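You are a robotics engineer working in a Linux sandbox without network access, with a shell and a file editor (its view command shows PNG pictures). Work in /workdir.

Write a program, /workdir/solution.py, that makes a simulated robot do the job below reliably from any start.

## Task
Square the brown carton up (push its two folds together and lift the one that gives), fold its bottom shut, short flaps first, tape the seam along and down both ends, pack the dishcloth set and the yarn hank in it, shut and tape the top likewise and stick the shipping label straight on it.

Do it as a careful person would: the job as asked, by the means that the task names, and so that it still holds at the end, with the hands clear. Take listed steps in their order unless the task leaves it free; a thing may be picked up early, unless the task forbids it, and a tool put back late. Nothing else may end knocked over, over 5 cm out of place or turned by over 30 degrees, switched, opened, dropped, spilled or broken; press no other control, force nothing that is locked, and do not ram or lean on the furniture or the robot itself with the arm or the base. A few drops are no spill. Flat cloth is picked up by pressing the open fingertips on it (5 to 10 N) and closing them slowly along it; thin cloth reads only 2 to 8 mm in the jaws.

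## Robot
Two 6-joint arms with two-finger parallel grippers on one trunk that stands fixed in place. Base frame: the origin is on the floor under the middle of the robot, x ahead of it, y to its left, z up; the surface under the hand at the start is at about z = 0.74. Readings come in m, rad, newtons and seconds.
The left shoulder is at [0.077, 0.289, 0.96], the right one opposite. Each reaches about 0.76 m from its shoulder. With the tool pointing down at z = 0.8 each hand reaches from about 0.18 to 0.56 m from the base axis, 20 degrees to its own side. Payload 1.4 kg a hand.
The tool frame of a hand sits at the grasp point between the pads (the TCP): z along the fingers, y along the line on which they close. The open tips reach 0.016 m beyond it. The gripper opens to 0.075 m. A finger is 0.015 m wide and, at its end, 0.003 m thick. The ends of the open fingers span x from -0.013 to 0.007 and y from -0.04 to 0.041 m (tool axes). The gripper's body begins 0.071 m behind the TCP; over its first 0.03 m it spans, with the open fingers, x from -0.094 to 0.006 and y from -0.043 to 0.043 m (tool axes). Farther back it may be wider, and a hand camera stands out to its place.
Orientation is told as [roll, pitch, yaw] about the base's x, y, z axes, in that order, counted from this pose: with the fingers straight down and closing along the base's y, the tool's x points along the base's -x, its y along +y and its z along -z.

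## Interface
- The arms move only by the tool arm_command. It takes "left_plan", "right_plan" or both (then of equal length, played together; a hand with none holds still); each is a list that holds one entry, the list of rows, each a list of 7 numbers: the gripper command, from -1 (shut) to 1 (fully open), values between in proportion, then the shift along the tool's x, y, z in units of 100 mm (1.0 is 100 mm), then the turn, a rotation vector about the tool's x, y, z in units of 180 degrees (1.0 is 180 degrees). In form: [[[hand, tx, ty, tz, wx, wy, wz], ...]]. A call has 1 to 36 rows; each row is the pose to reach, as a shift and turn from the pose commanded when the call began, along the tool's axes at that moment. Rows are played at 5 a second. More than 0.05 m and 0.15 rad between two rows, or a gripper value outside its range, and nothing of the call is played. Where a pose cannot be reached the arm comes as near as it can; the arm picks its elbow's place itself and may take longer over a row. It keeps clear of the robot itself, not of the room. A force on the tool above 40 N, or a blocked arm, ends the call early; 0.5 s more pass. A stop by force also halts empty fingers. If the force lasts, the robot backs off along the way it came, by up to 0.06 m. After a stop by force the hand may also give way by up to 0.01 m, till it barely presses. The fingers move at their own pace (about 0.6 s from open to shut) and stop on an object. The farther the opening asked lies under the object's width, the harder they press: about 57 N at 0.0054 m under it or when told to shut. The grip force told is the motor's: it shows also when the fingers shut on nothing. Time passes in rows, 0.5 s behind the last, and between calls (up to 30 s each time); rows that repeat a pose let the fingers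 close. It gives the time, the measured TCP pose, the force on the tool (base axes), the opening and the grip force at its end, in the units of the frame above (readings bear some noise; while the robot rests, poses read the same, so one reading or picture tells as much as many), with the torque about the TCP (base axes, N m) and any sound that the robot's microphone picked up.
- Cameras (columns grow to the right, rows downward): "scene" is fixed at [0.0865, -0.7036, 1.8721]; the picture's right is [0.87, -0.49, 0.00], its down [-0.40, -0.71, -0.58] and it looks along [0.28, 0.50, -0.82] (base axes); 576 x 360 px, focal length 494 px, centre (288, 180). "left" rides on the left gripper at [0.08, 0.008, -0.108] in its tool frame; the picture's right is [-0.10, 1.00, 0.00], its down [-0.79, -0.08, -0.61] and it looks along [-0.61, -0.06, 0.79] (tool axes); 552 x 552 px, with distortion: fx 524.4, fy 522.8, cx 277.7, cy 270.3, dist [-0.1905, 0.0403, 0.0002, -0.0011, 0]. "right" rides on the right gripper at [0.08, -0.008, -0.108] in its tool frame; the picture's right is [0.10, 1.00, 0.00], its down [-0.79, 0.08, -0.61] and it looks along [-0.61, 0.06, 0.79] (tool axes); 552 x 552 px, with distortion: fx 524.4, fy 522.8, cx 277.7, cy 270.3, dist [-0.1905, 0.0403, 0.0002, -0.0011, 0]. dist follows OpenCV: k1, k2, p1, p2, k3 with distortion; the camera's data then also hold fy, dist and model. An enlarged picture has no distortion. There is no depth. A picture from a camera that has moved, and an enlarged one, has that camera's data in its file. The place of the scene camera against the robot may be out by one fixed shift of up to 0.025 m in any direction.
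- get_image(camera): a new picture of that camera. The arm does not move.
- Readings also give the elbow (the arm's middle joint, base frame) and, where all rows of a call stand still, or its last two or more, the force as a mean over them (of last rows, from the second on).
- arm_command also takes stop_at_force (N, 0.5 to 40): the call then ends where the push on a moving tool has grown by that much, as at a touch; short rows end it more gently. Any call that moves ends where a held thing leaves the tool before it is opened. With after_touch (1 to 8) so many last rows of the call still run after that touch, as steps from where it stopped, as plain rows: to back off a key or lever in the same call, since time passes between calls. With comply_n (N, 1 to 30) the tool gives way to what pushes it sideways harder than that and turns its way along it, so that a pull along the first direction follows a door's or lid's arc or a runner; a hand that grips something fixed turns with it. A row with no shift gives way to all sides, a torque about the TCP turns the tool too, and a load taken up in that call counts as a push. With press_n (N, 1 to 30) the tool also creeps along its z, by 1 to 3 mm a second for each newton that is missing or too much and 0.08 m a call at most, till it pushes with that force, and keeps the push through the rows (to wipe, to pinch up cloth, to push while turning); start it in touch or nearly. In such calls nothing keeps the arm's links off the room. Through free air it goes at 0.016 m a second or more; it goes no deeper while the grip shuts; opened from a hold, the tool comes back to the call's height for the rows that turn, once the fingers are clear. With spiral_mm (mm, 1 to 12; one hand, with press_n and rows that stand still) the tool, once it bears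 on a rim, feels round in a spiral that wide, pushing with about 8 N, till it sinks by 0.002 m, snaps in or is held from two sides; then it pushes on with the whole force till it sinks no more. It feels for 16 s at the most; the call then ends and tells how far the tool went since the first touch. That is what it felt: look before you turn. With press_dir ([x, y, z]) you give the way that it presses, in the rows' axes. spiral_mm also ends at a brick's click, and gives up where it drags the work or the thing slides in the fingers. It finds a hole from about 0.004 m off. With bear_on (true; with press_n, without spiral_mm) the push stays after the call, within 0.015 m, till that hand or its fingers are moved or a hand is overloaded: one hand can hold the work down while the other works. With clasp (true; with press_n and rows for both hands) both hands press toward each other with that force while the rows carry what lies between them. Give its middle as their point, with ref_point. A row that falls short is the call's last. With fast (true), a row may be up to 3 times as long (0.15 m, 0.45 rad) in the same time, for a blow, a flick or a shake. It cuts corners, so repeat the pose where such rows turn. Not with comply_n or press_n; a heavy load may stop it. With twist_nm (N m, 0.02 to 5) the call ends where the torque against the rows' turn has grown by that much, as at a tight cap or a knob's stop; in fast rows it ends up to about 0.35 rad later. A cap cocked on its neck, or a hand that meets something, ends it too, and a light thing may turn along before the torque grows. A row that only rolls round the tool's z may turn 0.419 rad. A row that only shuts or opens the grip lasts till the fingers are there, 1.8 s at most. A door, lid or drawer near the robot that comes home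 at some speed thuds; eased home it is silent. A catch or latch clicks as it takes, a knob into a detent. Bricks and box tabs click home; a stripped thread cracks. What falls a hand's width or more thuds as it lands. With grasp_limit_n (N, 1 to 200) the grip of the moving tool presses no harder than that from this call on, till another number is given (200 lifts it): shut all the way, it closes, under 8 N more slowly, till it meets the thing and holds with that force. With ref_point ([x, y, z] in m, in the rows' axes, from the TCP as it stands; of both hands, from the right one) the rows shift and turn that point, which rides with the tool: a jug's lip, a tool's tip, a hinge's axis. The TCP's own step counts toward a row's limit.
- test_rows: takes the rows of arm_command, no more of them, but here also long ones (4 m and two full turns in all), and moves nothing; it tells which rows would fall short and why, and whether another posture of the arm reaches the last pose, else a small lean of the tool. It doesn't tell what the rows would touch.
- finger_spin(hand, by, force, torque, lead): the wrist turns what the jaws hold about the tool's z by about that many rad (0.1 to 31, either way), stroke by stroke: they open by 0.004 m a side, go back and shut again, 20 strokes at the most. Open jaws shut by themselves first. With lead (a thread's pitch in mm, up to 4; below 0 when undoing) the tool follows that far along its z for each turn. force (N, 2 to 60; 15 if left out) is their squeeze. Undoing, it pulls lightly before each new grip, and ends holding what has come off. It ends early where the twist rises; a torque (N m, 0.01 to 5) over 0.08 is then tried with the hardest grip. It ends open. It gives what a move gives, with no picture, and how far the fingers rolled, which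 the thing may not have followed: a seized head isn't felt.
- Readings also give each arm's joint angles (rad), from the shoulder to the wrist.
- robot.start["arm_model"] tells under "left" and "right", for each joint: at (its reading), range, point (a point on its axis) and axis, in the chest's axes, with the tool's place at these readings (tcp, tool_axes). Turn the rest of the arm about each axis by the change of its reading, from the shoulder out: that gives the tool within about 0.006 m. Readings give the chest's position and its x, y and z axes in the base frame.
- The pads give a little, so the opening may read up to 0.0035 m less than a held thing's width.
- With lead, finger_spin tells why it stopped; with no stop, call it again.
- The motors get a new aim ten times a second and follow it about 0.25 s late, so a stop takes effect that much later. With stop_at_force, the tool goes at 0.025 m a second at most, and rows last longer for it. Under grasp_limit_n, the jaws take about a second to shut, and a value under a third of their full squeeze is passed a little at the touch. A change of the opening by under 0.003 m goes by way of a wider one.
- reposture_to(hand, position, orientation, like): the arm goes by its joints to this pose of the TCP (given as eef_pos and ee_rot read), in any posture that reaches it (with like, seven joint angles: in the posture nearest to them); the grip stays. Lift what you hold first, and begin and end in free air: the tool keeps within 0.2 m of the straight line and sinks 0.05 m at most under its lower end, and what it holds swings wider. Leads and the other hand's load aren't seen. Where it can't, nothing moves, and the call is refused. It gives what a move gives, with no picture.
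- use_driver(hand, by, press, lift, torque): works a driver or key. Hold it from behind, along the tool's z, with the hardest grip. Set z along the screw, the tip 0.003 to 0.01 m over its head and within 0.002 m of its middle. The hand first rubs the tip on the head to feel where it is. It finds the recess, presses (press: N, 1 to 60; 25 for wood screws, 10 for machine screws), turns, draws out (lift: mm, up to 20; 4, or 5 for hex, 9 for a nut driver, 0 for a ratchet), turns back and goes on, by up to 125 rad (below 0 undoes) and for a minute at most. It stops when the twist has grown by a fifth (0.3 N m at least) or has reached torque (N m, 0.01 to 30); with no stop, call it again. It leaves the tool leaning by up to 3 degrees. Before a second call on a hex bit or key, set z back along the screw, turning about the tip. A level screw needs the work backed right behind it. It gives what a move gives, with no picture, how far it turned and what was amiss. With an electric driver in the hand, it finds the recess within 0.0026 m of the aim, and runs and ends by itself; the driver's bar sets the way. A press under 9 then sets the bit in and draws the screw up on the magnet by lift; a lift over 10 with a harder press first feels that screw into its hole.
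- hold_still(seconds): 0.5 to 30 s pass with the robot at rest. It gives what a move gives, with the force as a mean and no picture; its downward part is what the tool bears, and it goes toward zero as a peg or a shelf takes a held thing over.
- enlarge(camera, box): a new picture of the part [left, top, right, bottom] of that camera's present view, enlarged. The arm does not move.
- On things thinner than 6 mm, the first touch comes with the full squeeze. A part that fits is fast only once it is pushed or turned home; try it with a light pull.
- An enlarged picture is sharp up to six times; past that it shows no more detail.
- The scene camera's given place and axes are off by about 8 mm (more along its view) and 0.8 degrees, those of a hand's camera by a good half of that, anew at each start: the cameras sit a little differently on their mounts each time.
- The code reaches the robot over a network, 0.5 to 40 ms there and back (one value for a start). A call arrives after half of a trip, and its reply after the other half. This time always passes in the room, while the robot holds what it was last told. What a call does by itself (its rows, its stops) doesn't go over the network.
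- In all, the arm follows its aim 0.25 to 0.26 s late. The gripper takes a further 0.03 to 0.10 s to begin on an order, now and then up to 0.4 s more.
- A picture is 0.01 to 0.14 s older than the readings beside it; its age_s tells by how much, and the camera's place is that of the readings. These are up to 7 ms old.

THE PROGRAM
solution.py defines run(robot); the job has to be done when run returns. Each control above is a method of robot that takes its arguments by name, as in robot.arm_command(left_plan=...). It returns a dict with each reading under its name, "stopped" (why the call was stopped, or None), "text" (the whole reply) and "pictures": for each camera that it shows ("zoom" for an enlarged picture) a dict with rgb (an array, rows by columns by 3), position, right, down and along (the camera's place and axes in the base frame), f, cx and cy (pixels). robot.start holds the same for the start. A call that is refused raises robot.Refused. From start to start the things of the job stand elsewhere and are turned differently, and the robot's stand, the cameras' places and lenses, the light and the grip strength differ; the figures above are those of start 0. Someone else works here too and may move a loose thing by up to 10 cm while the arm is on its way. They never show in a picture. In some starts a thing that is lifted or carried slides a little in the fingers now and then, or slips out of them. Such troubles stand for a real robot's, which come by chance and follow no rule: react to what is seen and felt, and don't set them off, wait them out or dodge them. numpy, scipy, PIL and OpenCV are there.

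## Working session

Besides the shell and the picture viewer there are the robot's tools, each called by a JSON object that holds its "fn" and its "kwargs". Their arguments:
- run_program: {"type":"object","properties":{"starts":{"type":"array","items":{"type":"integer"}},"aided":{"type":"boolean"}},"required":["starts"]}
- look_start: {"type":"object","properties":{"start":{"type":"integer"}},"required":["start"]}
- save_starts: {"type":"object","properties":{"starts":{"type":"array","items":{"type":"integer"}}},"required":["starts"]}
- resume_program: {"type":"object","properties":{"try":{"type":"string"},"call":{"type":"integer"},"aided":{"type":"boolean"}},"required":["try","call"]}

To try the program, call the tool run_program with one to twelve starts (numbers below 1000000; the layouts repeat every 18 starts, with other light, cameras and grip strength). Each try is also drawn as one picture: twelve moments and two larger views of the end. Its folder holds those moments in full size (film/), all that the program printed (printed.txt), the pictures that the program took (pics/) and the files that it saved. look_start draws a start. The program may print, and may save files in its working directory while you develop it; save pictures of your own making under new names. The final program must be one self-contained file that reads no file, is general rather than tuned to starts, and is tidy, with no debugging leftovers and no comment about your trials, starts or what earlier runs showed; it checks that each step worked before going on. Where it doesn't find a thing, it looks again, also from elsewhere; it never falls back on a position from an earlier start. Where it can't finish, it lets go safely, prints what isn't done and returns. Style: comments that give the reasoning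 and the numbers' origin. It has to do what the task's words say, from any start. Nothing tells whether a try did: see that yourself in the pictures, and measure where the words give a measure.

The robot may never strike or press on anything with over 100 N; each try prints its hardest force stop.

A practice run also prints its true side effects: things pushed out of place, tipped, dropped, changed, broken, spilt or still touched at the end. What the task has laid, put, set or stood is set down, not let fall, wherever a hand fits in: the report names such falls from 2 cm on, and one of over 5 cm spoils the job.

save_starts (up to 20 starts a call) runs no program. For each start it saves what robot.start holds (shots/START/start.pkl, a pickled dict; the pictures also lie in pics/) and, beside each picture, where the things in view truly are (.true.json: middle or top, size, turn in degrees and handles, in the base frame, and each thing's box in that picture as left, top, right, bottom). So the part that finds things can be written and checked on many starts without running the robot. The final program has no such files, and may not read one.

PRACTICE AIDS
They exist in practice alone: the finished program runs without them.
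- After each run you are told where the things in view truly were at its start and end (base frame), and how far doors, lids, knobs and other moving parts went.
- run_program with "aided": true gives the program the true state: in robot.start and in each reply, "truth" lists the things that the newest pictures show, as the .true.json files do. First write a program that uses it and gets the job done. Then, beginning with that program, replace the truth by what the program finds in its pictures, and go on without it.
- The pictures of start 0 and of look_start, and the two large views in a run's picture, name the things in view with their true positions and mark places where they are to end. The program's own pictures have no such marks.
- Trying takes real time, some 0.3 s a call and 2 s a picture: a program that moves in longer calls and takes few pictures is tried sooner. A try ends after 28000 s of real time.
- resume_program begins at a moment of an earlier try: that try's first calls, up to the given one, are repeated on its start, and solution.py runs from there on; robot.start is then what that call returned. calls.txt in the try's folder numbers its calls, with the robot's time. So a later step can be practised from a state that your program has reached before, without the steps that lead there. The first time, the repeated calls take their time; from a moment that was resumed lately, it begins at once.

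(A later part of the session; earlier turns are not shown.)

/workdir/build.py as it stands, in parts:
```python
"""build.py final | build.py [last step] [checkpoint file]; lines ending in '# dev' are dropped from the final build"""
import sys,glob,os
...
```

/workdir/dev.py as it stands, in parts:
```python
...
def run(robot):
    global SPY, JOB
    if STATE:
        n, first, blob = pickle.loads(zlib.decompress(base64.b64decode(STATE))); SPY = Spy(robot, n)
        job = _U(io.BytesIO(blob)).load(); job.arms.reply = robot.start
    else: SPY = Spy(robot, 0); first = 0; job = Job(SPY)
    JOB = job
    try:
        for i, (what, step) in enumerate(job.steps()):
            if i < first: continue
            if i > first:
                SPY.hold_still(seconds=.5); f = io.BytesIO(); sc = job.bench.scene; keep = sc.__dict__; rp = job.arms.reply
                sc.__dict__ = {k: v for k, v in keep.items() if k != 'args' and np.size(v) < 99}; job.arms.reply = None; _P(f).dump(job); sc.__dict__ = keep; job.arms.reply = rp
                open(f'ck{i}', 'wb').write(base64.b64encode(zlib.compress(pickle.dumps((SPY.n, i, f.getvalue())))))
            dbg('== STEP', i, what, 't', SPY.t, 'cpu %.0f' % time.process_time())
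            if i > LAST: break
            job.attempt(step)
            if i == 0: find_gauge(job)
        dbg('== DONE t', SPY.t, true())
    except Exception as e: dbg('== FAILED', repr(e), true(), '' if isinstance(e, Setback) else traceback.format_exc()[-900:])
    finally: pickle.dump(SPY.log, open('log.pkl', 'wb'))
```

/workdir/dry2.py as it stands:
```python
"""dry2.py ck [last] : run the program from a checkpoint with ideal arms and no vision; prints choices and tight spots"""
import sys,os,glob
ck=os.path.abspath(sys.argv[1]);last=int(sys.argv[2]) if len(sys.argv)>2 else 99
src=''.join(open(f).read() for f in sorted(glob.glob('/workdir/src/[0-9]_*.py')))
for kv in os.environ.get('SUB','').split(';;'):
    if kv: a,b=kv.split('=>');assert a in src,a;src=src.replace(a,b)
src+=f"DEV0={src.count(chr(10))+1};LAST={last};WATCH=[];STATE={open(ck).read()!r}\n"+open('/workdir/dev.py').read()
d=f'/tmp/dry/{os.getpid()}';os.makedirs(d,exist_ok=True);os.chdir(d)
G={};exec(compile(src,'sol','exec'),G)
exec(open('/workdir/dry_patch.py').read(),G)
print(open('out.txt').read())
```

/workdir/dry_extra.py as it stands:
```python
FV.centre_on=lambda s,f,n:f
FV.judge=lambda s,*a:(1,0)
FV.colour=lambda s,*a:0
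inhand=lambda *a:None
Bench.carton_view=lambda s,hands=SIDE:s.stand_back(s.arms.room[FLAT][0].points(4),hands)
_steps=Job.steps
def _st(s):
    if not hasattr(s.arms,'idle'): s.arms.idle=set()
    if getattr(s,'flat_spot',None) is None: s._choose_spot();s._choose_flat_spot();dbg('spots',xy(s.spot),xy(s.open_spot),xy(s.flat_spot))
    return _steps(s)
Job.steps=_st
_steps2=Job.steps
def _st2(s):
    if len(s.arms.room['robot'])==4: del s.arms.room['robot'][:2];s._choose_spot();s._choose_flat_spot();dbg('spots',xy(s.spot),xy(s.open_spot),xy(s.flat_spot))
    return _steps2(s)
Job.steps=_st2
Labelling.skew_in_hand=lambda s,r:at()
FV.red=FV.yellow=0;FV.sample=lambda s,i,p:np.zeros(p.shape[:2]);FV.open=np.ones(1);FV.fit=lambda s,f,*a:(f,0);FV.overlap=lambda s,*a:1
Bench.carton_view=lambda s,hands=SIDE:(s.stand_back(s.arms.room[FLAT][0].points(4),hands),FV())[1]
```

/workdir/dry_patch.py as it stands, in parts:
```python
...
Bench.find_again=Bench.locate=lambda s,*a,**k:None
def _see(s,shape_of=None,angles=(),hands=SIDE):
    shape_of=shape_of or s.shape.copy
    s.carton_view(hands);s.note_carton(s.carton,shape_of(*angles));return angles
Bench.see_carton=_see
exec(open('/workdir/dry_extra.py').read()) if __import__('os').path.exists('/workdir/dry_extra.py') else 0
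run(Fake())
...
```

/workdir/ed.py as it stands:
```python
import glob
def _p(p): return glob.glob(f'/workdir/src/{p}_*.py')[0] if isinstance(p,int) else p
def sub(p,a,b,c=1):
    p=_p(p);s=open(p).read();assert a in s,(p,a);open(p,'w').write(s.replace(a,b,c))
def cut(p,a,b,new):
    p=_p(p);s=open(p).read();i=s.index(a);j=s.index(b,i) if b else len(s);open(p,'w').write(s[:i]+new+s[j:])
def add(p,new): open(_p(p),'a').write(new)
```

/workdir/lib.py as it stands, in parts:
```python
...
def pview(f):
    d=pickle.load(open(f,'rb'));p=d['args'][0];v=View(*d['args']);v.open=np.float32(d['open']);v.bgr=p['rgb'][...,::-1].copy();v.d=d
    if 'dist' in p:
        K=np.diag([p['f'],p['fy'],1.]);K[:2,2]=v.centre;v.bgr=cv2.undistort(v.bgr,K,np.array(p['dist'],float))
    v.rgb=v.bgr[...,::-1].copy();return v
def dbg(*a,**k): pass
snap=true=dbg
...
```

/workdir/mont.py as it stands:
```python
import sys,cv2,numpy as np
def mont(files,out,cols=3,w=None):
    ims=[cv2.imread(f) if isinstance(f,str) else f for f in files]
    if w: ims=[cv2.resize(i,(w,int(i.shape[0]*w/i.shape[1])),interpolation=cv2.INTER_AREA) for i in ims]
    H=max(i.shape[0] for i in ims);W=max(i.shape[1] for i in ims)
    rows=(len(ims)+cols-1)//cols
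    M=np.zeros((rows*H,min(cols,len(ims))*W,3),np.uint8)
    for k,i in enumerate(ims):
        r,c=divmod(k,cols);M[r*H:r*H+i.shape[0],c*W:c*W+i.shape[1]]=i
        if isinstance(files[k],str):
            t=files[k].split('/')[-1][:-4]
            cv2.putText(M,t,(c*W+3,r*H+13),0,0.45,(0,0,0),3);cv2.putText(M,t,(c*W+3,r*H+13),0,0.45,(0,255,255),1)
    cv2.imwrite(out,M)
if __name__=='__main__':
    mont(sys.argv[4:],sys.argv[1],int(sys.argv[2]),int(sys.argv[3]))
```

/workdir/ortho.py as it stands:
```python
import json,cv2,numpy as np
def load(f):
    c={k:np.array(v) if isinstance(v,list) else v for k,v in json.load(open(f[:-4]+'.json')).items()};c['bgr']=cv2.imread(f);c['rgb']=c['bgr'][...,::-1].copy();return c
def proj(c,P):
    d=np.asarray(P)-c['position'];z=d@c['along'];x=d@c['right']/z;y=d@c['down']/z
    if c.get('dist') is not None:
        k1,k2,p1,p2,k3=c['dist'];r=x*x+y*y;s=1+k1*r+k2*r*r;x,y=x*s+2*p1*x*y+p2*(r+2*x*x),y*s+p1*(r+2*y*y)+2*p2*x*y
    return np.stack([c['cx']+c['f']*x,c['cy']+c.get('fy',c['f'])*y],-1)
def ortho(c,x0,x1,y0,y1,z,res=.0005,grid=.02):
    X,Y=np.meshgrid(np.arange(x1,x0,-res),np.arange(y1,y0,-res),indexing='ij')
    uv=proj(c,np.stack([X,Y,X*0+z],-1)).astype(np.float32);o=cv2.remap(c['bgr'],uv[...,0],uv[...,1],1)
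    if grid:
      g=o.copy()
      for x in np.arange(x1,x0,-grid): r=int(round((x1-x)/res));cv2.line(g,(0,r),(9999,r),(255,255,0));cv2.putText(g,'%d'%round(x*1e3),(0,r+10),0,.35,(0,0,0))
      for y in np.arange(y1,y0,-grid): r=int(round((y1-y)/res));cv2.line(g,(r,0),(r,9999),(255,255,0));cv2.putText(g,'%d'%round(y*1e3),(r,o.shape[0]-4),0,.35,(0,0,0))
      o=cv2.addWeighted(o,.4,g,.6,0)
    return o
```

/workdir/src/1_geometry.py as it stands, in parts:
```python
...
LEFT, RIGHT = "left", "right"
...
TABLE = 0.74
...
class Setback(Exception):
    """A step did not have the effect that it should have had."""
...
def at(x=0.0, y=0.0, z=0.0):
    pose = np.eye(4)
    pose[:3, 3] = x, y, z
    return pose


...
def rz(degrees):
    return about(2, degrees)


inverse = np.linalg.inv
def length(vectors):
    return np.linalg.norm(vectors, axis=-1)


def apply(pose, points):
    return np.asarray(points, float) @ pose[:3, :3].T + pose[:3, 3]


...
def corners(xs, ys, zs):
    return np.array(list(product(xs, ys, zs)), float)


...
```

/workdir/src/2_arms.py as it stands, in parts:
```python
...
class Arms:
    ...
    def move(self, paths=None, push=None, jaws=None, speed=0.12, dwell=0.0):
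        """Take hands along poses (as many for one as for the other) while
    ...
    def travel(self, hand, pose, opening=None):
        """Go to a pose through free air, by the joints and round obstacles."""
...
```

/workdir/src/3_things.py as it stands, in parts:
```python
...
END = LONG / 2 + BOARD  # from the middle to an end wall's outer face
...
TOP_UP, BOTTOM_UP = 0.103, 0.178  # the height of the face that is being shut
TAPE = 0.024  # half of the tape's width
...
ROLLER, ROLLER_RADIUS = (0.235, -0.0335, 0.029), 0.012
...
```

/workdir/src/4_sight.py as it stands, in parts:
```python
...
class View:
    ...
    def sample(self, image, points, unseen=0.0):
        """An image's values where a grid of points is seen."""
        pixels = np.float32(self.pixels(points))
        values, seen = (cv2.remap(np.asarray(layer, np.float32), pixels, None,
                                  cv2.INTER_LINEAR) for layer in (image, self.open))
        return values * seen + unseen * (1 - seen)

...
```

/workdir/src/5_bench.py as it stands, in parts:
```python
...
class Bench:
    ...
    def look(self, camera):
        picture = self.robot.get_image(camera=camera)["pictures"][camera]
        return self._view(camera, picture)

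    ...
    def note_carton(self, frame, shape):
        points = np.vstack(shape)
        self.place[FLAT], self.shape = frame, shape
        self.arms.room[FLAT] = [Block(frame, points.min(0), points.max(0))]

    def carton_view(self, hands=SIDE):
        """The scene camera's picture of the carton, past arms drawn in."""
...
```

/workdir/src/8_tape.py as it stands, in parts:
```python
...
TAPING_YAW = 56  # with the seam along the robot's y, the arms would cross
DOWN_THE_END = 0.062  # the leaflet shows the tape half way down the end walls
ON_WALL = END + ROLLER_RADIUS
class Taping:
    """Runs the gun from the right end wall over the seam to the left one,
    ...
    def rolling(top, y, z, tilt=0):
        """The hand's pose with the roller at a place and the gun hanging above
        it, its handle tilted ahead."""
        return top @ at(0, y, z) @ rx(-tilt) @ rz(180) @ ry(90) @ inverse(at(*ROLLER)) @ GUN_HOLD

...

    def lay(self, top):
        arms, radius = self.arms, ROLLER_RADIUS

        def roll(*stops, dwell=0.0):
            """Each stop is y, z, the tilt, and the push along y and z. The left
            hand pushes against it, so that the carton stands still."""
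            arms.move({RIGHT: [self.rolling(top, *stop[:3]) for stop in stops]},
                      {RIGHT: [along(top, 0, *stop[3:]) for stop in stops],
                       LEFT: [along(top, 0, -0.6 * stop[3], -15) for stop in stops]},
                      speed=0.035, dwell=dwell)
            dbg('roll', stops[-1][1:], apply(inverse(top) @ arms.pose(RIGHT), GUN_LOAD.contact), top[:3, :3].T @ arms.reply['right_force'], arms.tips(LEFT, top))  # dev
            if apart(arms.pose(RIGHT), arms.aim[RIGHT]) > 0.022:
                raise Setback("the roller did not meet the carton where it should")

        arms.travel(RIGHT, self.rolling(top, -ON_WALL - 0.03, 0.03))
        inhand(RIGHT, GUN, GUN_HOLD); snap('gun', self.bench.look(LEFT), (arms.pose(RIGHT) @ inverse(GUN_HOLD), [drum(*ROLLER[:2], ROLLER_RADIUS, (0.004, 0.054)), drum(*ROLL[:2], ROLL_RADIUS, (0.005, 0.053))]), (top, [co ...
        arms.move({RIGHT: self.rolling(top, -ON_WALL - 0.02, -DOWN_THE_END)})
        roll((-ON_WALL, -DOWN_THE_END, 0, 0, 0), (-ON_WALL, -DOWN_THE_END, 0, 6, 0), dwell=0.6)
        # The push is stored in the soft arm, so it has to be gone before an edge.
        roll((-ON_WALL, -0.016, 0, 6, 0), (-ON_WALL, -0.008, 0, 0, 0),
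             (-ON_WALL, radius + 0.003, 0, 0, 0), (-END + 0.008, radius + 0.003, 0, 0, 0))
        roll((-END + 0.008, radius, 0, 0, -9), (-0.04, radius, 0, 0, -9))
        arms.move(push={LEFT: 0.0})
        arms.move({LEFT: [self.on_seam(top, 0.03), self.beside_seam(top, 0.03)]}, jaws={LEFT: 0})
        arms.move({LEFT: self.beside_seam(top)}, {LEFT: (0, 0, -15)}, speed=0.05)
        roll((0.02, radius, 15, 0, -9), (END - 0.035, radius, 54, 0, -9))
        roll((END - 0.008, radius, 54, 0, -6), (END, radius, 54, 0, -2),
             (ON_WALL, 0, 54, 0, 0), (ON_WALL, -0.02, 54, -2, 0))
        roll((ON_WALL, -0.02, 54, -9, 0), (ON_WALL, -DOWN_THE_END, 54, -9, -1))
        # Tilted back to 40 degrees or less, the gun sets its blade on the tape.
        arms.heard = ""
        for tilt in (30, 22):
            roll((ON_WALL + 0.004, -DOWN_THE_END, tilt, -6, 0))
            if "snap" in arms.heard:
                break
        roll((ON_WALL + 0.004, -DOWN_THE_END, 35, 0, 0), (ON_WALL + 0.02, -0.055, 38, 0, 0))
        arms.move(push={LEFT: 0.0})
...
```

```bash
cd /workdir && python3 - <<'E'
s=open('dev.py').read()
s=s.replace("job.arms.reply = robot.start\n","job.arms.reply = robot.start; first = FIRST or first\n        for o, k, v in ((job.taping, 'home', at()), (job.taping, 'borrowed', False)): o.__dict__.setdefault(k, v)\n")
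open('dev.py','w').write(s)
s=open('build.py').read().replace("LAST={last};","LAST={last};FIRST={os.environ.get('FIRST',0)};");open('build.py','w').write(s)
s=open('dry2.py').read().replace("LAST={last};","LAST={last};FIRST={os.environ.get('FIRST',0)};");open('dry2.py','w').write(s)
s=open('dry_patch.py').read();a=s.index('def _see');b=s.index('Bench.see_carton=')
s=s[:a]+'''def _see(s,*angles,**shapes):
    shapes=shapes or {'noted':s.shape.copy};s.carton_view()
    n=max(shapes,key=lambda n:np.array_equal(np.vstack(shapes[n](*angles)),np.vstack(s.shape)));s.note_carton(s.carton,shapes[n](*angles));return n,*angles
'''+s[b:];open('dry_patch.py','w').write(s)
open('dry_extra.py','a').write("\nLabelling.straight=lambda s:True\n")
E
for s in 21 32; do python3 dry2.py runs/064_start$s/ck1 | grep -E "WARN|TIGHT|FAIL|DONE|slide|gun|Error|File" | cut -c1-150 > /tmp/d$s.txt & done; wait; cat /tmp/d21.txt /tmp/d32.txt
```

```text
[122]  choose slide:1564 l [0.0, 0.13, 15.0] spare 0.96 gap 0.032 beam 0.1s
[123]  choose slide:1564 r [0.0, 0.13, 0.0] spare 0.75 gap 0.032 robot 0.1s
[173] WARN choose easiest:1782 l [-12.0] spare 0.10 gap 0.000 carton 0.0s
[231] == STEP 6 putting the gun back t 314.1 cpu 32
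[231]  choose put_gun_back:1897 r [0.0, 0.0] spare 0.14 gap 0.011 beam 0.1s
[307] WARN choose easiest:1782 l [-12.0] spare 0.10 gap 0.000 carton 0.0s
[330] WARN route attempt:2174>tape:2305>bring:2281>carry:1712>travel:568 left carton -0.0007 ends -0.0007 32 1.2315
[337] WARN route attempt:2174>tape:2305>bring:2278>stand_back:1105>park:583>travel:568 left carton -0.0011 ends -0.0007 17 0.6878
[366] == STEP 15 putting the gun back t 676.8 cpu 71
[366]  choose put_gun_back:1897 r [0.0, 0.0] spare 0.14 gap 0.011 beam 0.0s
[386] WARN choose plan:2035 r [-90.0] spare 0.52 gap 0.000 tape gun 0.0s
[387] WARN choose _best_way:1359 r [0.0, (-0.056, 0.0, 90.0)] spare 0.52 gap 0.000 tape gun 0.0s
[409] == DONE t 787.7 T wall 00
[409] TIGHT 1 take_item:1402>take:1389 left spare 0.53  gap 0.006 beam
[409] TIGHT 1 make_room:2241>take_item:1408 left spare 0.56  gap -0.002 beam
[409] TIGHT 1 square_up:2253>fold_over:1668 left spare 0.60  gap 0.003 yarn hank
[409] TIGHT 5 lay:1969>roll:1950 right spare 0.81  gap 0.003 arm
[409] TIGHT 5 lay:1969>roll:1950 left spare 0.56  gap 0.003 arm
[409] TIGHT 9 carry:1712>travel:569 left spare 0.03 [-0.24 -0.2   2.43 -1.45  0.71 -1.04] gap 0.021 beam
[409] TIGHT 14 carry:1712>travel:569 right spare 0.05 [-0.1   0.38  2.46 -1.14  0.48  2.  ] gap 0.023 carton
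[409] TIGHT 14 lay:1969>roll:1950 right spare 0.67  gap 0.003 arm
[409] TIGHT 14 lay:1969>roll:1950 left spare 0.82  gap 0.003 arm
[409] TIGHT 14 lay:1972>roll:1950 right spare 0.46  gap -0.021 beam
[409] TIGHT 14 lay:1976>roll:1950 right spare 0.48  gap -0.019 beam
[409] TIGHT 17 lay_label:2334>lay:2088 left spare 0.78  gap -0.013 arm
[118]  choose slide:1564 l [0.0, 0.13, 10.0] spare 0.87 gap 0.031 beam 0.2s
[119]  choose slide:1564 r [0.0, 0.13, 15.0] spare 0.84 gap 0.042 robot 0.1s
[172] WARN choose easiest:1782 l [-16.0] spare 0.07 gap 0.000 carton 0.0s
[195] WARN route attempt:2174>tape:2305>bring:2281>carry:1712>travel:568 left carton -0.0007 ends -0.0007 32 1.2247
[212]  choose put_gun_back:1897 r [0.0, 0.028] spare 0.33 gap 0.019 beam 0.1s
[240] == STEP 6 putting the gun back t 350.4 cpu 29
[240]  choose put_gun_back:1897 r [0.0, 0.028] spare 0.33 gap 0.019 beam 0.1s
[272] WARN choose carry:1707 r [45.0, 45.0, 1.0] spare 0.07 gap 0.004 label 0.4s
[314] WARN choose easiest:1782 l [-16.0] spare 0.07 gap 0.000 carton 0.0s
[337] WARN route attempt:2174>tape:2305>bring:2281>carry:1712>travel:568 left carton -0.0007 ends -0.0007 34 1.208
[345] WARN route attempt:2174>tape:2305>bring:2278>stand_back:1105>park:583>travel:568 left carton -0.0023 ends -0.0007 16 0.6946
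[376] == STEP 15 putting the gun back t 725.0 cpu 67
[376]  choose put_gun_back:1897 r [0.0, 0.028] spare 0.33 gap 0.019 beam 0.1s
[428] == DONE t 863.4 T wall 00
[428] TIGHT 4 fold_long_flaps:2296>fold_long_flaps:1811 left spare 0.04 [0.57 0.   1.71 1.08 1.37 1.92] gap 0.053 robot
[428] TIGHT 4 fold_long_flaps:2296>fold_long_flaps:1812 left spare 0.04 [ 0.57 -0.    1.75  1.04  1.37  1.92] gap 0.055 robot
[428] TIGHT 5 take_gun:1880>take:1389 right spare 0.33  gap 0.007 beam
[428] TIGHT 5 lay:1969>roll:1950 right spare 0.83  gap 0.003 arm
[428] TIGHT 5 lay:1969>roll:1950 left spare 0.67  gap 0.003 arm
[428] TIGHT 9 tumble:2270>carry:1732 right spare 0.06  gap 0.005 label
[428] TIGHT 13 fold_long_flaps:2296>fold_long_flaps:1811 left spare 0.04 [0.57 0.01 1.99 0.78 1.37 1.92] gap 0.052 robot
[428] TIGHT 13 fold_long_flaps:2296>fold_long_flaps:1812 left spare 0.04 [0.57 0.02 2.03 0.74 1.37 1.92] gap 0.055 robot
[428] TIGHT 14 lay:1969>roll:1950 right spare 0.63  gap 0.003 arm
[428] TIGHT 14 lay:1969>roll:1950 left spare 0.93  gap 0.003 arm
[428] TIGHT 14 lay:1972>roll:1950 right spare 0.45  gap -0.026 beam
[428] TIGHT 14 lay:1976>roll:1950 right spare 0.47  gap -0.022 beam
[428] TIGHT 14 lay:1979>roll:1950 right spare 0.58  gap 0.005 beam
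[428] TIGHT 14 tape:2309>lay:1981 right spare 0.64  gap 0.006 beam
[428] TIGHT 17 lay_label:2334>lay:2088 left spare 0.67  gap -0.017 arm
```

```bash
cd /workdir && cat > /tmp/e.py <<'E'
from ed import *
sub(8,"(ON_WALL, -DOWN_THE_END, 54, -9, -1))","(ON_WALL, -DOWN_THE_END, 47, -9, -1))")
sub(8,"DOWN_THE_END = 0.062","DOWN_THE_END = 0.058")
E
python3 /tmp/e.py && FIRST=5 python3 build.py 7 runs/064_start22/ck7
```

```text
UNKNOWN lastindex _play 486
UNKNOWN cost calibration 1030
```

{"fn": "resume_program", "kwargs": {"try": "064_start22", "call": 271, "aided": true}}

```text
start 22: the program ran to its end; ended at 690 s after 60 calls; force stops 0; side effects: none; picture: runs/066_start22/film.png
truly, at the start (base frame, m): brown carton middle [0.463, 0.165, 0.742], turned -90.0 degrees; dishcloth set middle [0.412, 0.483, 0.765], turned -130.0 degrees; yarn hank middle [0.565, 0.487, 0.766], turned -111.0 degrees; shipping label middle [0.588, -0.26, 0.815], turned -90.0 degrees; brown carton back bottom flap middle [0.374, 0.015, 0.751], turned to 0.0 degrees (shut 90.0, open 0.0); brown carton back wall middle [0.463, 0.015, 0.751], turned to 178.0 degrees (shut 90.0, open 0.0); brown carton front bottom flap middle [0.374, 0.165, 0.742], turned to 0.0 degrees (shut 90.0, open 0.0); brown carton left bottom flap middle [0.378, 0.2, 0.748], turned to 0.0 degrees (shut 90.0, open 0.0); brown carton left wall middle [0.463, 0.2, 0.748], turned to 2.0 degrees (shut 90.0, open 0.0); brown carton back top flap middle [0.552, 0.015, 0.751], turned to 0.0 degrees (shut 90.0, open 0.0); red tape gun middle [0.397, -0.284, 0.769], turned -80.0 degrees; brown carton front top flap middle [0.552, 0.165, 0.742], turned to 0.0 degrees (shut 90.0, open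 0.0); brown carton left top flap middle [0.548, 0.2, 0.748], turned to 0.0 degrees (shut 90.0, open 0.0)
truly, at the end (base frame, m): brown carton middle [0.356, 0.012, 0.866], turned -89.0 degrees; dishcloth set middle [0.374, 0.495, 0.765], turned -119.0 degrees; brown carton inside top [0.433, 0.014, 0.911], turned -89.0 degrees; yarn hank middle [0.359, 0.632, 0.766], turned -150.0 degrees; shipping label middle [0.588, -0.26, 0.815], turned -90.0 degrees; brown carton right bottom flap middle [0.434, -0.06, 0.913], turned to 89.9 degrees (shut 90.0, open 0.0); brown carton left bottom flap middle [0.431, 0.088, 0.913], turned to 89.9 degrees (shut 90.0, open 0.0); brown carton right wall middle [0.435, -0.098, 0.866], turned to 90.1 degrees (shut 90.0, open 0.0); brown carton left wall middle [0.431, 0.126, 0.866], turned to 90.1 degrees (shut 90.0, open 0.0); brown carton back bottom flap middle [0.471, 0.015, 0.917], turned to 90.2 degrees (shut 90.0, open 0.0); brown carton front bottom flap middle [0.394, 0.013, 0.917], turned to 90.2 degrees (shut 90.0, open 0.0); brown carton right top flap middle [0.435, -0.098, 0.782], turned to 0.0 degrees (shut 90.0, open 0.0); brown carton back wall middle [0.51, 0.016, 0.866], turned to 89.9 degrees (shut 90.0, open 0.0); brown carton left top flap middle [0.431, 0.125, 0.782], turned to 0.9 degrees (shut 90.0, open 0.0); brown carton back top flap middle [0.51, 0.016, 0.778], turned to -0.6 degrees (shut 90.0, open 0.0); brown carton front top flap middle [0.357, 0.012, 0.778], turned to 1.2 degrees (shut 90.0, open 0.0)
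truly, parts that move: brown carton back bottom flap turns from 90 (shut) to 0 (open) degrees: 0 at the start, 0 to 90.3 on the way, 90.2 at the end; brown carton back wall turns from 90 (shut) to 0 (open) degrees: 178 at the start, 89.9 to 178 on the way, 89.9 at the end; brown carton front bottom flap turns from 90 (shut) to 0 (open) degrees: 0 at the start, 0 to 90.3 on the way, 90.2 at the end; brown carton left bottom flap turns from 90 (shut) to 0 (open) degrees: 0 at the start, 0 to 90 on the way, 89.9 at the end; brown carton left wall turns from 90 (shut) to 0 (open) degrees: 2 at the start, 2 to 90.1 on the way, 90.1 at the end; brown carton back top flap turns from 90 (shut) to 0 (open) degrees: 0 at the start, -0.6 to 0.7 on the way, -0.6 at the end; brown carton front top flap turns from 90 (shut) to 0 (open) degrees: 0 at the start, 0 to 2.1 on the way, 1.2 at the end; brown carton left top flap turns from 90 (shut) to 0 (open) degrees: 0 at the start, 0 to 1 on the way, 0.9 at the end
```

```bash
cd /workdir && D=$(ls -d runs/* | tail -1); grep -vE "choose|hold|confirm" $D/out.txt | sed 's/!! .* heard/heard/;s/  */ /g' | cut -c1-150 | head -48; rm -f v/a.png; python3 mont.py v/a.png 3 440 $D/dbg*_gun.jpg $D/dbg_???_tape.jpg
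```

```text
[271] == STEP 5 taping the bottom t 541.5 cpu 1
[272] carton (0.435, 0.009, 58.2) noted [] iou 0.968 T fw[.392,-0.057,.866]-33 t90 wall 90 b[87,87,51,49] t[1,-,1,1]
[280] find tape gun hand (0.356, -0.196, -80.0) ('T', [0.359, -0.194, 0.769], -80.2, 0, '')
[281] reach tape gun [-0.001 -0. 0.002]
[282] take tape gun 0.022 (0.356, -0.196, -80.0) ('T', [0.355, -0.195, 0.769], -80.2, 2, '')
[283] inhand tape gun 0.022 [92. 20. 26.] [-1. 3. 28.] 
[286] inhand tape gun 0.022 [92. 13. 28.] [-1. -6. 32.] 
[289] roll (-0.058, 0, 6, 0) [-0.001 -0.126 -0.061] [ 0.053 -6.911 -3.6 ] [-0.004 0.067 0.007]
[290] heard rip
[290] roll (0.015, 0, 0, 0) [-0.002 -0.103 0.014] [ 2.039 -2.148 -1.7 ] [-0.005 0.066 0.008]
[291] heard rip
[291] roll (0.012, 0, 0, -9) [ 0.009 -0.062 0.017] [ 2.323 -2.795 5.4 ] [-0.005 0.066 0.008]
[295] heard snap, rip, rip, rip
[296] heard rip
[296] roll (0.012, 54, 0, -9) [0.001 0.074 0.019] [ 0.126 -0.393 5.7 ] [0.055 0.025 0.006]
[297] heard rip
[297] roll (-0.02, 54, -2, 0) [-0.002 0.124 -0.019] [-0.272 1.008 -2.3 ] [0.054 0.025 0.007]
[298] heard rip
[298] roll (-0.058, 47, -9, -1) [ 0.001 0.125 -0.058] [ 2.033 9.619 -2.6 ] [0.054 0.025 0.006]
[299] heard snap
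[299] roll (-0.058, 30, -6, 0) [ 0.005 0.121 -0.047] [ 0.604 6.613 -3.6 ] [0.055 0.021 0.007]
[300] roll (-0.055, 38, 0, 0) [-0.003 0.148 -0.057] [-1.603 -0.642 -3.9 ] [0.054 0.022 0.007]
[304] == STEP 6 putting the gun back t 620.3 cpu 4
[306] inhand tape gun 0.022 [94. 18. 26.] [ 1. 3. 28.] 
[311] find tape gun hand (0.353, -0.196, -81.3) ('T', [0.356, -0.194, 0.769], -81.2, 0, '')
[312] == STEP 7 checking the bottom's tape t 635.5 cpu 6
[314] carton (0.441, 0.009, 59.3) noted [] iou 0.978 T mid(.439,.007,.866,58.9) fw[.399,-0.059,.866]-31 t90 wall 90 b[90,90,90,90] t[1,0,1,-]
[320] clamp 0.2449 [0.001 0.122 0.138] [ 0.002 -0.123 0.136]
[326] carton (0.43, 0.018, 0.5) noted [] iou 0.978 T mid(.429,.015,.866,1.0) fw[.352,.013,.866]-89 t90 wall 90 b[90,90,90,90] t[-,-,1,-1]
[330] tape [ 0.457 0.434 0.767 0.705 0.68 0.646 0.674 -0.001 -0.03 0.747]
[331] == STEP 8 laying it on its side t 689.8 cpu 12
[331] == DONE t 689.8 T mid(.429,.015,.866,1.0) fw[.352,.013,.866]-89 t90 wall 90 b[90,90,90,90] t[1,0,1,-1]
```

View /workdir/v/a.png

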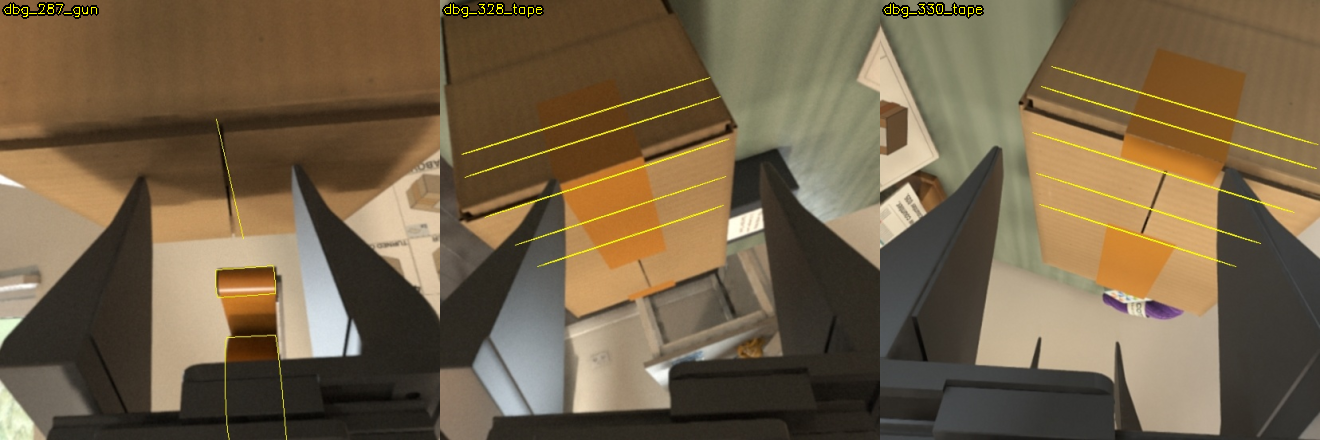

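```bash
cd /workdir && cat > m5.py <<'E'
from lib import *
import re
for d in sys.argv[1:]:
    L={n:r for n,_,_,r in pickle.load(open(f'runs/{d}/log.pkl','rb'))};T={};S={}
    for n in sorted(L):
        for t in L[n].get('truth') or []: T[t['name']]=dict(t,n=n)
        S[n]=dict(T)
    print(d);k=0
    for l in open(f'runs/{d}/out.txt'):
        if m:=re.match(r'\[(\d+)\] roll',l):
            n=int(m[1]);T=S[n];g=T['red tape gun'];c=T['brown carton'];k+=1
            if k>7: break
            yaw=(c['yaw']+90+90)%180-90
            F=at(*c['centre'][:2],TABLE+BOTTOM_UP)@rz(yaw)@at(.0768)
            C,H=apply(inverse(F),[g['centre'],g['handles'][0]]);v=C-H
            print(' ',n-g['n'],'fwd %.0f side %.1f'%(np.degrees(np.arctan2(-v[1],-v[2]))+10.3,np.degrees(np.arcsin(v[0]/length(v)))),'C',(1000*C).round(),'x_roller %.0f'%(1000*(C[0]+1.5*v[0])),'foot %.0f'%(1000*(g['foot_top_z'][0]-TABLE-BOTTOM_UP)),g['tilt'],round(g['yaw']-yaw))
E
python3 m5.py 066_start22 064_start22 064_start23 064_start32 064_start31
```

```text
066_start22
  0 fwd 21 side 2.7 C [   7. -176.   78.] x_roller 14 foot -76 92 0
  0 fwd 21 side 3.1 C [   8. -153.  155.] x_roller 16 foot 0 93 -5
  0 fwd 24 side 4.3 C [   8. -101.  157.] x_roller 19 foot -2 94 -40
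  0 fwd 76 side 4.6 C [ -4. 161. 134.] x_roller 7 foot -5 92 -84
  0 fwd 75 side 4.8 C [ -7. 213. 100.] x_roller 5 foot -41 92 -84
  0 fwd 68 side 4.1 C [ -5. 194.  68.] x_roller 5 foot -83 92 -84
  0 fwd 52 side 2.2 C [  4. 161.  94.] x_roller 10 foot -71 93 -85
064_start22
  0 fwd 21 side 1.7 C [   7. -176.   87.] x_roller 11 foot -67 91 -3
  0 fwd 20 side 1.4 C [   5. -147.  165.] x_roller 8 foot 10 91 37
  0 fwd 22 side 1.9 C [  3. -95. 155.] x_roller 7 foot 0 91 -64
  0 fwd 73 side 2.7 C [ -4. 165. 139.] x_roller 3 foot -5 90 -87
  0 fwd 72 side 4.1 C [ -5. 220. 104.] x_roller 5 foot -40 90 -86
  0 fwd 75 side 1.1 C [ -5. 210.  64.] x_roller -2 foot -78 89 -89
  0 fwd 52 side 3.1 C [  2. 161.  94.] x_roller 9 foot -70 91 -85
064_start23
  0 fwd 21 side 1.8 C [  -2. -177.   87.] x_roller 3 foot -67 91 -2
  0 fwd 21 side 1.3 C [  -1. -148.  165.] x_roller 2 foot 11 91 -3
  0 fwd 22 side 1.6 C [ -0. -95. 155.] x_roller 4 foot 0 91 -51
  0 fwd 74 side 1.4 C [  2. 164. 137.] x_roller 5 foot -5 90 -89
  0 fwd 73 side 2.7 C [  4. 219. 101.] x_roller 11 foot -43 90 -87
  0 fwd 76 side 0.8 C [ -1. 210.  64.] x_roller 1 foot -77 90 -89
  0 fwd 53 side 2.6 C [  6. 163.  94.] x_roller 13 foot -71 92 -85
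064_start32
  0 fwd 21 side 2.5 C [  14. -175.   84.] x_roller 21 foot -71 93 -1
  0 fwd 21 side 2.5 C [  13. -149.  165.] x_roller 19 foot 10 93 -8
  0 fwd 23 side 3.1 C [ 12. -96. 156.] x_roller 20 foot -1 93 -40
  0 fwd 73 side 4.5 C [ 11. 165. 138.] x_roller 22 foot -5 92 -85
  0 fwd 73 side 4.5 C [  9. 215. 105.] x_roller 20 foot -39 92 -84
  0 fwd 75 side 3.5 C [ 11. 211.  66.] x_roller 19 foot -75 92 -86
  0 fwd 53 side 4.4 C [ 15. 167.  94.] x_roller 26 foot -71 93 -82
064_start31
  0 fwd 20 side -0.4 C [   5. -177.   86.] x_roller 4 foot -68 89 -200
  0 fwd 21 side -0.1 C [   6. -151.  168.] x_roller 5 foot 14 89 -175
  0 fwd 23 side -0.9 C [  3. -98. 156.] x_roller 1 foot 0 89 -117
  0 fwd 73 side -0.3 C [ -2. 165. 138.] x_roller -3 foot -5 90 -91
  0 fwd 73 side 1.0 C [ -0. 218. 104.] x_roller 2 foot -39 90 -89
  0 fwd 75 side -0.5 C [ -6. 212.  65.] x_roller -7 foot -75 89 -91
  0 fwd 53 side 0.5 C [  0. 164.  92.] x_roller 2 foot -71 89 -90
```

```bash
cd /workdir && cat > /tmp/e.py <<'E'
from ed import *
sub(8,"    def lay(self, top):\n",'''    def off_seam(self, top):
        """How far the roller is beside the seam, since the tape only takes within
        0.012 m of it. The left camera looks along the seam at the hanging gun."""
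        def profile(image, ys, zs):
            points = apply(top, corners(xs, ys, zs)).reshape(len(xs), -1, 3)
            return view.sample(image, points).mean(1)

        self.arms.travel(RIGHT, self.rolling(top, -ON_WALL - 0.03, 0.03))
        view, xs = self.bench.look(LEFT), np.arange(-50, 51) / 1000
        light = profile(view.light, np.r_[-0.06:-0.01:10j], (0,))
        orange = profile(view.red + view.yellow, (-ON_WALL - 0.02,), np.r_[0.025:0.05:6j])
        seam = xs[np.argmin(light + 9 * (abs(xs) > 0.02))]
        roller = xs[24 + np.convolve(orange, np.ones(49), "valid").argmax()]  # 48 mm of tape
        dbg('seam', seam, roller, np.median(light) - light[30:71].min()); snap('gun', view, (top, [corners((seam,), (-END, END), (0,)), corners((roller - TAPE, roller + TAPE), (-ON_WALL - 0.02,), (.025, .05))]))  # dev
        if abs(roller - seam) > 0.025:
            raise Setback("the gun has turned in the fingers")
        return roller - seam

    def lay(self, top):
''')
cut(8,"        arms.travel(RIGHT, self.rolling(top, -ON_WALL - 0.03, 0.03))\n        inhand","        roll((-ON_WALL, -DOWN_THE_END, 0, 0, 0)",'''        arms.move({RIGHT: self.rolling(track, -ON_WALL - 0.02, -DOWN_THE_END)})
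''')
sub(8,"        arms, radius = self.arms, ROLLER_RADIUS\n","        arms, radius = self.arms, ROLLER_RADIUS\n        track = top @ at(-self.off_seam(top))\n")
sub(8,"[self.rolling(top, *stop[:3]) for","[self.rolling(track, *stop[:3]) for")
sub(8,"radius + 0.003, 0, 0, 0), (-END + 0.008, radius + 0.003,","radius + 0.007, 0, 0, 0), (-END + 0.01, radius + 0.005,")
sub(8,"roll((-END + 0.008, radius, 0, 0, -9), (-0.04, radius, 0, 0, -9))","roll((-END + 0.01, radius, 0, 0, -7), (-0.04, radius, 0, 2, -7))")
sub(8,"roll((0.02, radius, 15, 0, -9), (END - 0.035, radius, 54, 0, -9))","roll((0.02, radius, 15, 1, -7), (END - 0.035, radius, 54, 0, -7))")
sub(8,"roll((ON_WALL, -0.02, 54, -9, 0), (ON_WALL, -DOWN_THE_END, 47, -9, -1))","roll((ON_WALL, -0.02, 54, -8, 0), (ON_WALL, -DOWN_THE_END, 47, -8, -1))")
sub(8,"arms.aim[RIGHT]) > 0.022","arms.aim[RIGHT]) > 0.028")
E
python3 /tmp/e.py && python3 build.py && cat > m6.py <<'E'
from lib import *
v=pview('runs/066_start22/dbg_287_gun.pkl');dbg=print
class O: travel=lambda *a:0;look=lambda *a:v
print(Taping(O(),O(),0).off_seam(v.d['frames'][1]))
E
python3 m6.py; cat pr.sh
```

```text
UNKNOWN lastindex _play 486
UNKNOWN cost calibration 1030
0.004
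#!/bin/bash
# pr.sh [grep regex] [width]: out.txt of all starts of the latest run (RUN=prefix to choose)
P=${RUN:-$(ls runs | sort -V | tail -1 | cut -d_ -f1)}
for d in $(ls -d runs/${P}* | sort -V); do echo "#### $d"; grep -E "${1:-.}" $d/out.txt | cut -c1-${2:-190}; done
```

```bash
cd /workdir && cat > /tmp/e.py <<'E'
from ed import *
sub(8,"np.r_[-0.06:-0.01:10j]","np.r_[-0.08:-0.02:10j]")
sub(8,"track = top @ at(-self.off_seam(top))\n","track = top @ at(-self.off_seam(top) - 0.002)  # pressed on, it creeps away a little\n")
E
python3 /tmp/e.py && python3 build.py && python3 m6.py
```

```text
UNKNOWN lastindex _play 486
UNKNOWN cost calibration 1030
0.005
```

{"fn": "run_program", "kwargs": {"starts": [19,20,21,22,27,29,30,31,32,33,35], "aided": true}}

```text
start 19: the program ran to its end; ended at 1075 s after 494 calls; force stops 0; side effects: none; picture: runs/067_start19/film.png
truly, at the start (base frame, m): brown carton middle [0.451, -0.059, 0.742], turned -63.0 degrees; dishcloth set middle [0.436, 0.224, 0.765], turned 95.0 degrees; brown carton inside top [0.411, -0.079, 0.818], turned -63.0 degrees; yarn hank middle [0.662, 0.212, 0.766], turned 168.0 degrees; shipping label middle [0.571, -0.477, 0.815], turned -57.0 degrees; brown carton back bottom flap middle [0.441, -0.233, 0.751], turned to 0.0 degrees (shut 90.0, open 0.0); brown carton left bottom flap middle [0.359, -0.067, 0.748], turned to 0.0 degrees (shut 90.0, open 0.0); brown carton front bottom flap middle [0.372, -0.1, 0.742], turned to 0.0 degrees (shut 90.0, open 0.0); brown carton right bottom flap middle [0.46, -0.262, 0.744], turned to -0.0 degrees (shut 90.0, open 0.0); brown carton left wall middle [0.434, -0.028, 0.748], turned to 2.0 degrees (shut 90.0, open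 0.0); brown carton back wall middle [0.52, -0.192, 0.751], turned to 178.0 degrees (shut 90.0, open 0.0); brown carton right wall middle [0.536, -0.223, 0.744], turned to 2.0 degrees (shut 90.0, open 0.0); brown carton left top flap middle [0.51, 0.011, 0.748], turned to 0.0 degrees (shut 90.0, open 0.0); brown carton front top flap middle [0.53, -0.018, 0.742], turned to 0.0 degrees (shut 90.0, open 0.0); brown carton back top flap middle [0.598, -0.151, 0.751], turned to 0.0 degrees (shut 90.0, open 0.0); brown carton right top flap middle [0.611, -0.184, 0.744], turned to -0.0 degrees (shut 90.0, open 0.0)
truly, at the end (base frame, m): brown carton middle [0.5, -0.021, 0.792], turned -94.0 degrees; shipping label middle [0.404, -0.018, 0.847], turned -5.0 degrees; brown carton right top flap middle [0.418, -0.089, 0.839], turned to 89.7 degrees (shut 90.0, open 0.0); brown carton back top flap middle [0.384, -0.013, 0.843], turned to 90.0 degrees (shut 90.0, open 0.0); brown carton left top flap middle [0.428, 0.058, 0.839], turned to 89.7 degrees (shut 90.0, open 0.0); brown carton front top flap middle [0.461, -0.018, 0.844], turned to 89.2 degrees (shut 90.0, open 0.0); brown carton right wall middle [0.415, -0.127, 0.792], turned to 89.9 degrees (shut 90.0, open 0.0); brown carton back wall middle [0.346, -0.01, 0.792], turned to 90.1 degrees (shut 90.0, open 0.0); brown carton left wall middle [0.43, 0.096, 0.792], turned to 89.9 degrees (shut 90.0, open 0.0)
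truly, parts that move: brown carton back bottom flap turns from 90 (shut) to 0 (open) degrees: 0 at the start, 0 to 90.3 on the way, 90 at the end; brown carton left bottom flap turns from 90 (shut) to 0 (open) degrees: 0 at the start, 0 to 116.7 on the way, 89.7 at the end; brown carton front bottom flap turns from 90 (shut) to 0 (open) degrees: 0 at the start, -1 to 90.3 on the way, 90 at the end; brown carton right bottom flap turns from 90 (shut) to 0 (open) degrees: -0 at the start, -0 to 115.1 on the way, 89.7 at the end; brown carton left wall turns from 90 (shut) to 0 (open) degrees: 2 at the start, 2 to 135 on the way, 89.9 at the end; brown carton back wall turns from 90 (shut) to 0 (open) degrees: 178 at the start, 45 to 178 on the way, 90.1 at the end; brown carton right wall turns from 90 (shut) to 0 (open) degrees: 2 at the start, 2 to 135 on the way, 89.9 at the end; brown carton left top flap turns from 90 (shut) to 0 (open) degrees: 0 at the start, 0 to 118.4 on the way, 89.7 at the end

start 20: the program ran to its end; ended at 1066 s after 486 calls; force stops 0; side effects: none; picture: runs/067_start20/film.png
truly, at the start (base frame, m): brown carton middle [0.295, 0.138, 0.742], turned -72.0 degrees; dishcloth set middle [0.302, 0.361, 0.765], turned -144.0 degrees; brown carton inside top [0.253, 0.124, 0.818], turned -72.0 degrees; yarn hank middle [0.493, 0.282, 0.766], turned -100.0 degrees; shipping label middle [0.472, -0.368, 0.815], turned -78.0 degrees; brown carton back bottom flap middle [0.257, -0.032, 0.751], turned to 0.0 degrees (shut 90.0, open 0.0); brown carton back wall middle [0.341, -0.005, 0.751], turned to 178.0 degrees (shut 90.0, open 0.0); brown carton left wall middle [0.284, 0.171, 0.748], turned to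 2.0 degrees (shut 90.0, open 0.0); brown carton left top flap middle [0.365, 0.197, 0.748], turned to 0.0 degrees (shut 90.0, open 0.0); brown carton front top flap middle [0.38, 0.165, 0.742], turned to 0.0 degrees (shut 90.0, open 0.0); brown carton left bottom flap middle [0.204, 0.145, 0.748], turned to 0.0 degrees (shut 90.0, open 0.0); brown carton back top flap middle [0.426, 0.022, 0.751], turned to 0.0 degrees (shut 90.0, open 0.0); brown carton front bottom flap middle [0.211, 0.11, 0.742], turned to 0.0 degrees (shut 90.0, open 0.0); pattern card middle [0.688, 0.41, 0.88], turned -90.0 degrees; label feeder middle [0.498, -0.362, 0.777], turned -78.0 degrees; carton leaflet middle [0.7, -0.049, 0.873], turned -88.0 degrees
truly, at the end (base frame, m): brown carton middle [0.498, -0.03, 0.792], turned -96.0 degrees; shipping label middle [0.394, -0.023, 0.845], turned -6.0 degrees; brown carton left top flap middle [0.43, 0.052, 0.839], turned to 89.8 degrees (shut 90.0, open 0.0); brown carton back top flap middle [0.383, -0.017, 0.843], turned to 90.2 degrees (shut 90.0, open 0.0); brown carton left wall middle [0.434, 0.09, 0.792], turned to 89.9 degrees (shut 90.0, open 0.0); brown carton right top flap middle [0.413, -0.095, 0.839], turned to 89.8 degrees (shut 90.0, open 0.0); brown carton front top flap middle [0.46, -0.026, 0.843], turned to 90.1 degrees (shut 90.0, open 0.0); brown carton right wall middle [0.409, -0.133, 0.792], turned to 89.9 degrees (shut 90.0, open 0.0); brown carton back wall middle [0.345, -0.013, 0.792], turned to 90.1 degrees (shut 90.0, open 0.0); label feeder middle [0.498, -0.362, 0.777], turned -78.0 degrees; red tape gun middle [0.269, -0.429, 0.769], turned -85.0 degrees
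truly, parts that move: brown carton back bottom flap turns from 90 (shut) to 0 (open) degrees: 0 at the start, 0 to 90.3 on the way, 90 at the end; brown carton back wall turns from 90 (shut) to 0 (open) degrees: 178 at the start, 45 to 178 on the way, 90.1 at the end; brown carton left wall turns from 90 (shut) to 0 (open) degrees: 2 at the start, 2 to 135 on the way, 89.9 at the end; brown carton left top flap turns from 90 (shut) to 0 (open) degrees: 0 at the start, 0 to 116.2 on the way, 89.8 at the end; brown carton front top flap turns from 90 (shut) to 0 (open) degrees: 0 at the start, -4.1 to 90.3 on the way, 90.1 at the end; brown carton left bottom flap turns from 90 (shut) to 0 (open) degrees: 0 at the start, 0 to 115.1 on the way, 89.7 at the end; brown carton back top flap turns from 90 (shut) to 0 (open) degrees: 0 at the start, -2.8 to 90.3 on the way, 90.2 at the end; brown carton front bottom flap turns from 90 (shut) to 0 (open) degrees: 0 at the start, -0.4 to 90.3 on the way, 90 at the end

start 21: the program ran to its end; ended at 1087 s after 498 calls; force stops 0; side effects: none; picture: runs/067_start21/film.png
truly, at the start (base frame, m): brown carton middle [0.244, -0.016, 0.742], turned -86.0 degrees; dishcloth set middle [0.229, 0.252, 0.765], turned -49.0 degrees; brown carton inside top [0.2, -0.019, 0.818], turned -86.0 degrees; yarn hank middle [0.458, 0.224, 0.766], turned -104.0 degrees; shipping label middle [0.435, -0.453, 0.815], turned -80.0 degrees; brown carton left top flap middle [0.327, 0.024, 0.748], turned to 0.0 degrees (shut 90.0, open 0.0); brown carton left wall middle [0.242, 0.019, 0.748], turned to 2.0 degrees (shut 90.0, open 0.0); label feeder middle [0.46, -0.448, 0.777], turned -80.0 degrees;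 brown carton right top flap middle [0.341, -0.195, 0.744], turned to -0.0 degrees (shut 90.0, open 0.0); brown carton front top flap middle [0.333, -0.011, 0.742], turned to 0.0 degrees (shut 90.0, open 0.0); brown carton back top flap middle [0.342, -0.16, 0.751], turned to 0.0 degrees (shut 90.0, open 0.0); brown carton left bottom flap middle [0.157, 0.014, 0.748], turned to 0.0 degrees (shut 90.0, open 0.0); red tape gun middle [0.275, -0.448, 0.769], turned -79.0 degrees; brown carton back wall middle [0.254, -0.166, 0.751], turned to 178.0 degrees (shut 90.0, open 0.0); brown carton back bottom flap middle [0.165, -0.171, 0.751], turned to 0.0 degrees (shut 90.0, open 0.0); carton leaflet middle [0.698, -0.094, 0.873], turned -89.0 degrees
truly, at the end (base frame, m): brown carton middle [0.505, -0.022, 0.792], turned -92.0 degrees; shipping label middle [0.408, -0.018, 0.845], turned -3.0 degrees; brown carton left top flap middle [0.431, 0.054, 0.839], turned to 89.9 degrees (shut 90.0, open 0.0); brown carton right top flap middle [0.425, -0.093, 0.839], turned to 89.9 degrees (shut 90.0, open 0.0); brown carton left wall middle [0.432, 0.093, 0.792], turned to 89.9 degrees (shut 90.0, open 0.0); brown carton right wall middle [0.424, -0.131, 0.792], turned to 89.9 degrees (shut 90.0, open 0.0); label feeder middle [0.46, -0.449, 0.777], turned -80.0 degrees; brown carton back top flap middle [0.389, -0.018, 0.843], turned to 90.2 degrees (shut 90.0, open 0.0); red tape gun middle [0.284, -0.451, 0.769], turned -80.0 degrees; brown carton front top flap middle [0.467, -0.021, 0.843], turned to 90.2 degrees (shut 90.0, open 0.0); brown carton back wall middle [0.351, -0.016, 0.792], turned to 90.1 degrees (shut 90.0, open 0.0); pattern card middle [0.688,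 0.31, 0.88], turned -90.0 degrees
truly, parts that move: brown carton left top flap turns from 90 (shut) to 0 (open) degrees: 0 at the start, -1.4 to 117 on the way, 89.9 at the end; brown carton left wall turns from 90 (shut) to 0 (open) degrees: 2 at the start, 2 to 135 on the way, 89.9 at the end; brown carton right top flap turns from 90 (shut) to 0 (open) degrees: -0 at the start, -0.1 to 111 on the way, 89.9 at the end; brown carton front top flap turns from 90 (shut) to 0 (open) degrees: 0 at the start, -3.4 to 90.3 on the way, 90.2 at the end; brown carton back top flap turns from 90 (shut) to 0 (open) degrees: 0 at the start, -3.2 to 90.3 on the way, 90.2 at the end; brown carton left bottom flap turns from 90 (shut) to 0 (open) degrees: 0 at the start, 0 to 116.6 on the way, 89.7 at the end; brown carton back wall turns from 90 (shut) to 0 (open) degrees: 178 at the start, 45 to 178 on the way, 90.1 at the end; brown carton back bottom flap turns from 90 (shut) to 0 (open) degrees: 0 at the start, 0 to 90.3 on the way, 90 at the end

start 22: the program ran to its end; ended at 1140 s after 509 calls; force stops 1, the hardest at 40 N; side effects: none; picture: runs/067_start22/film.png
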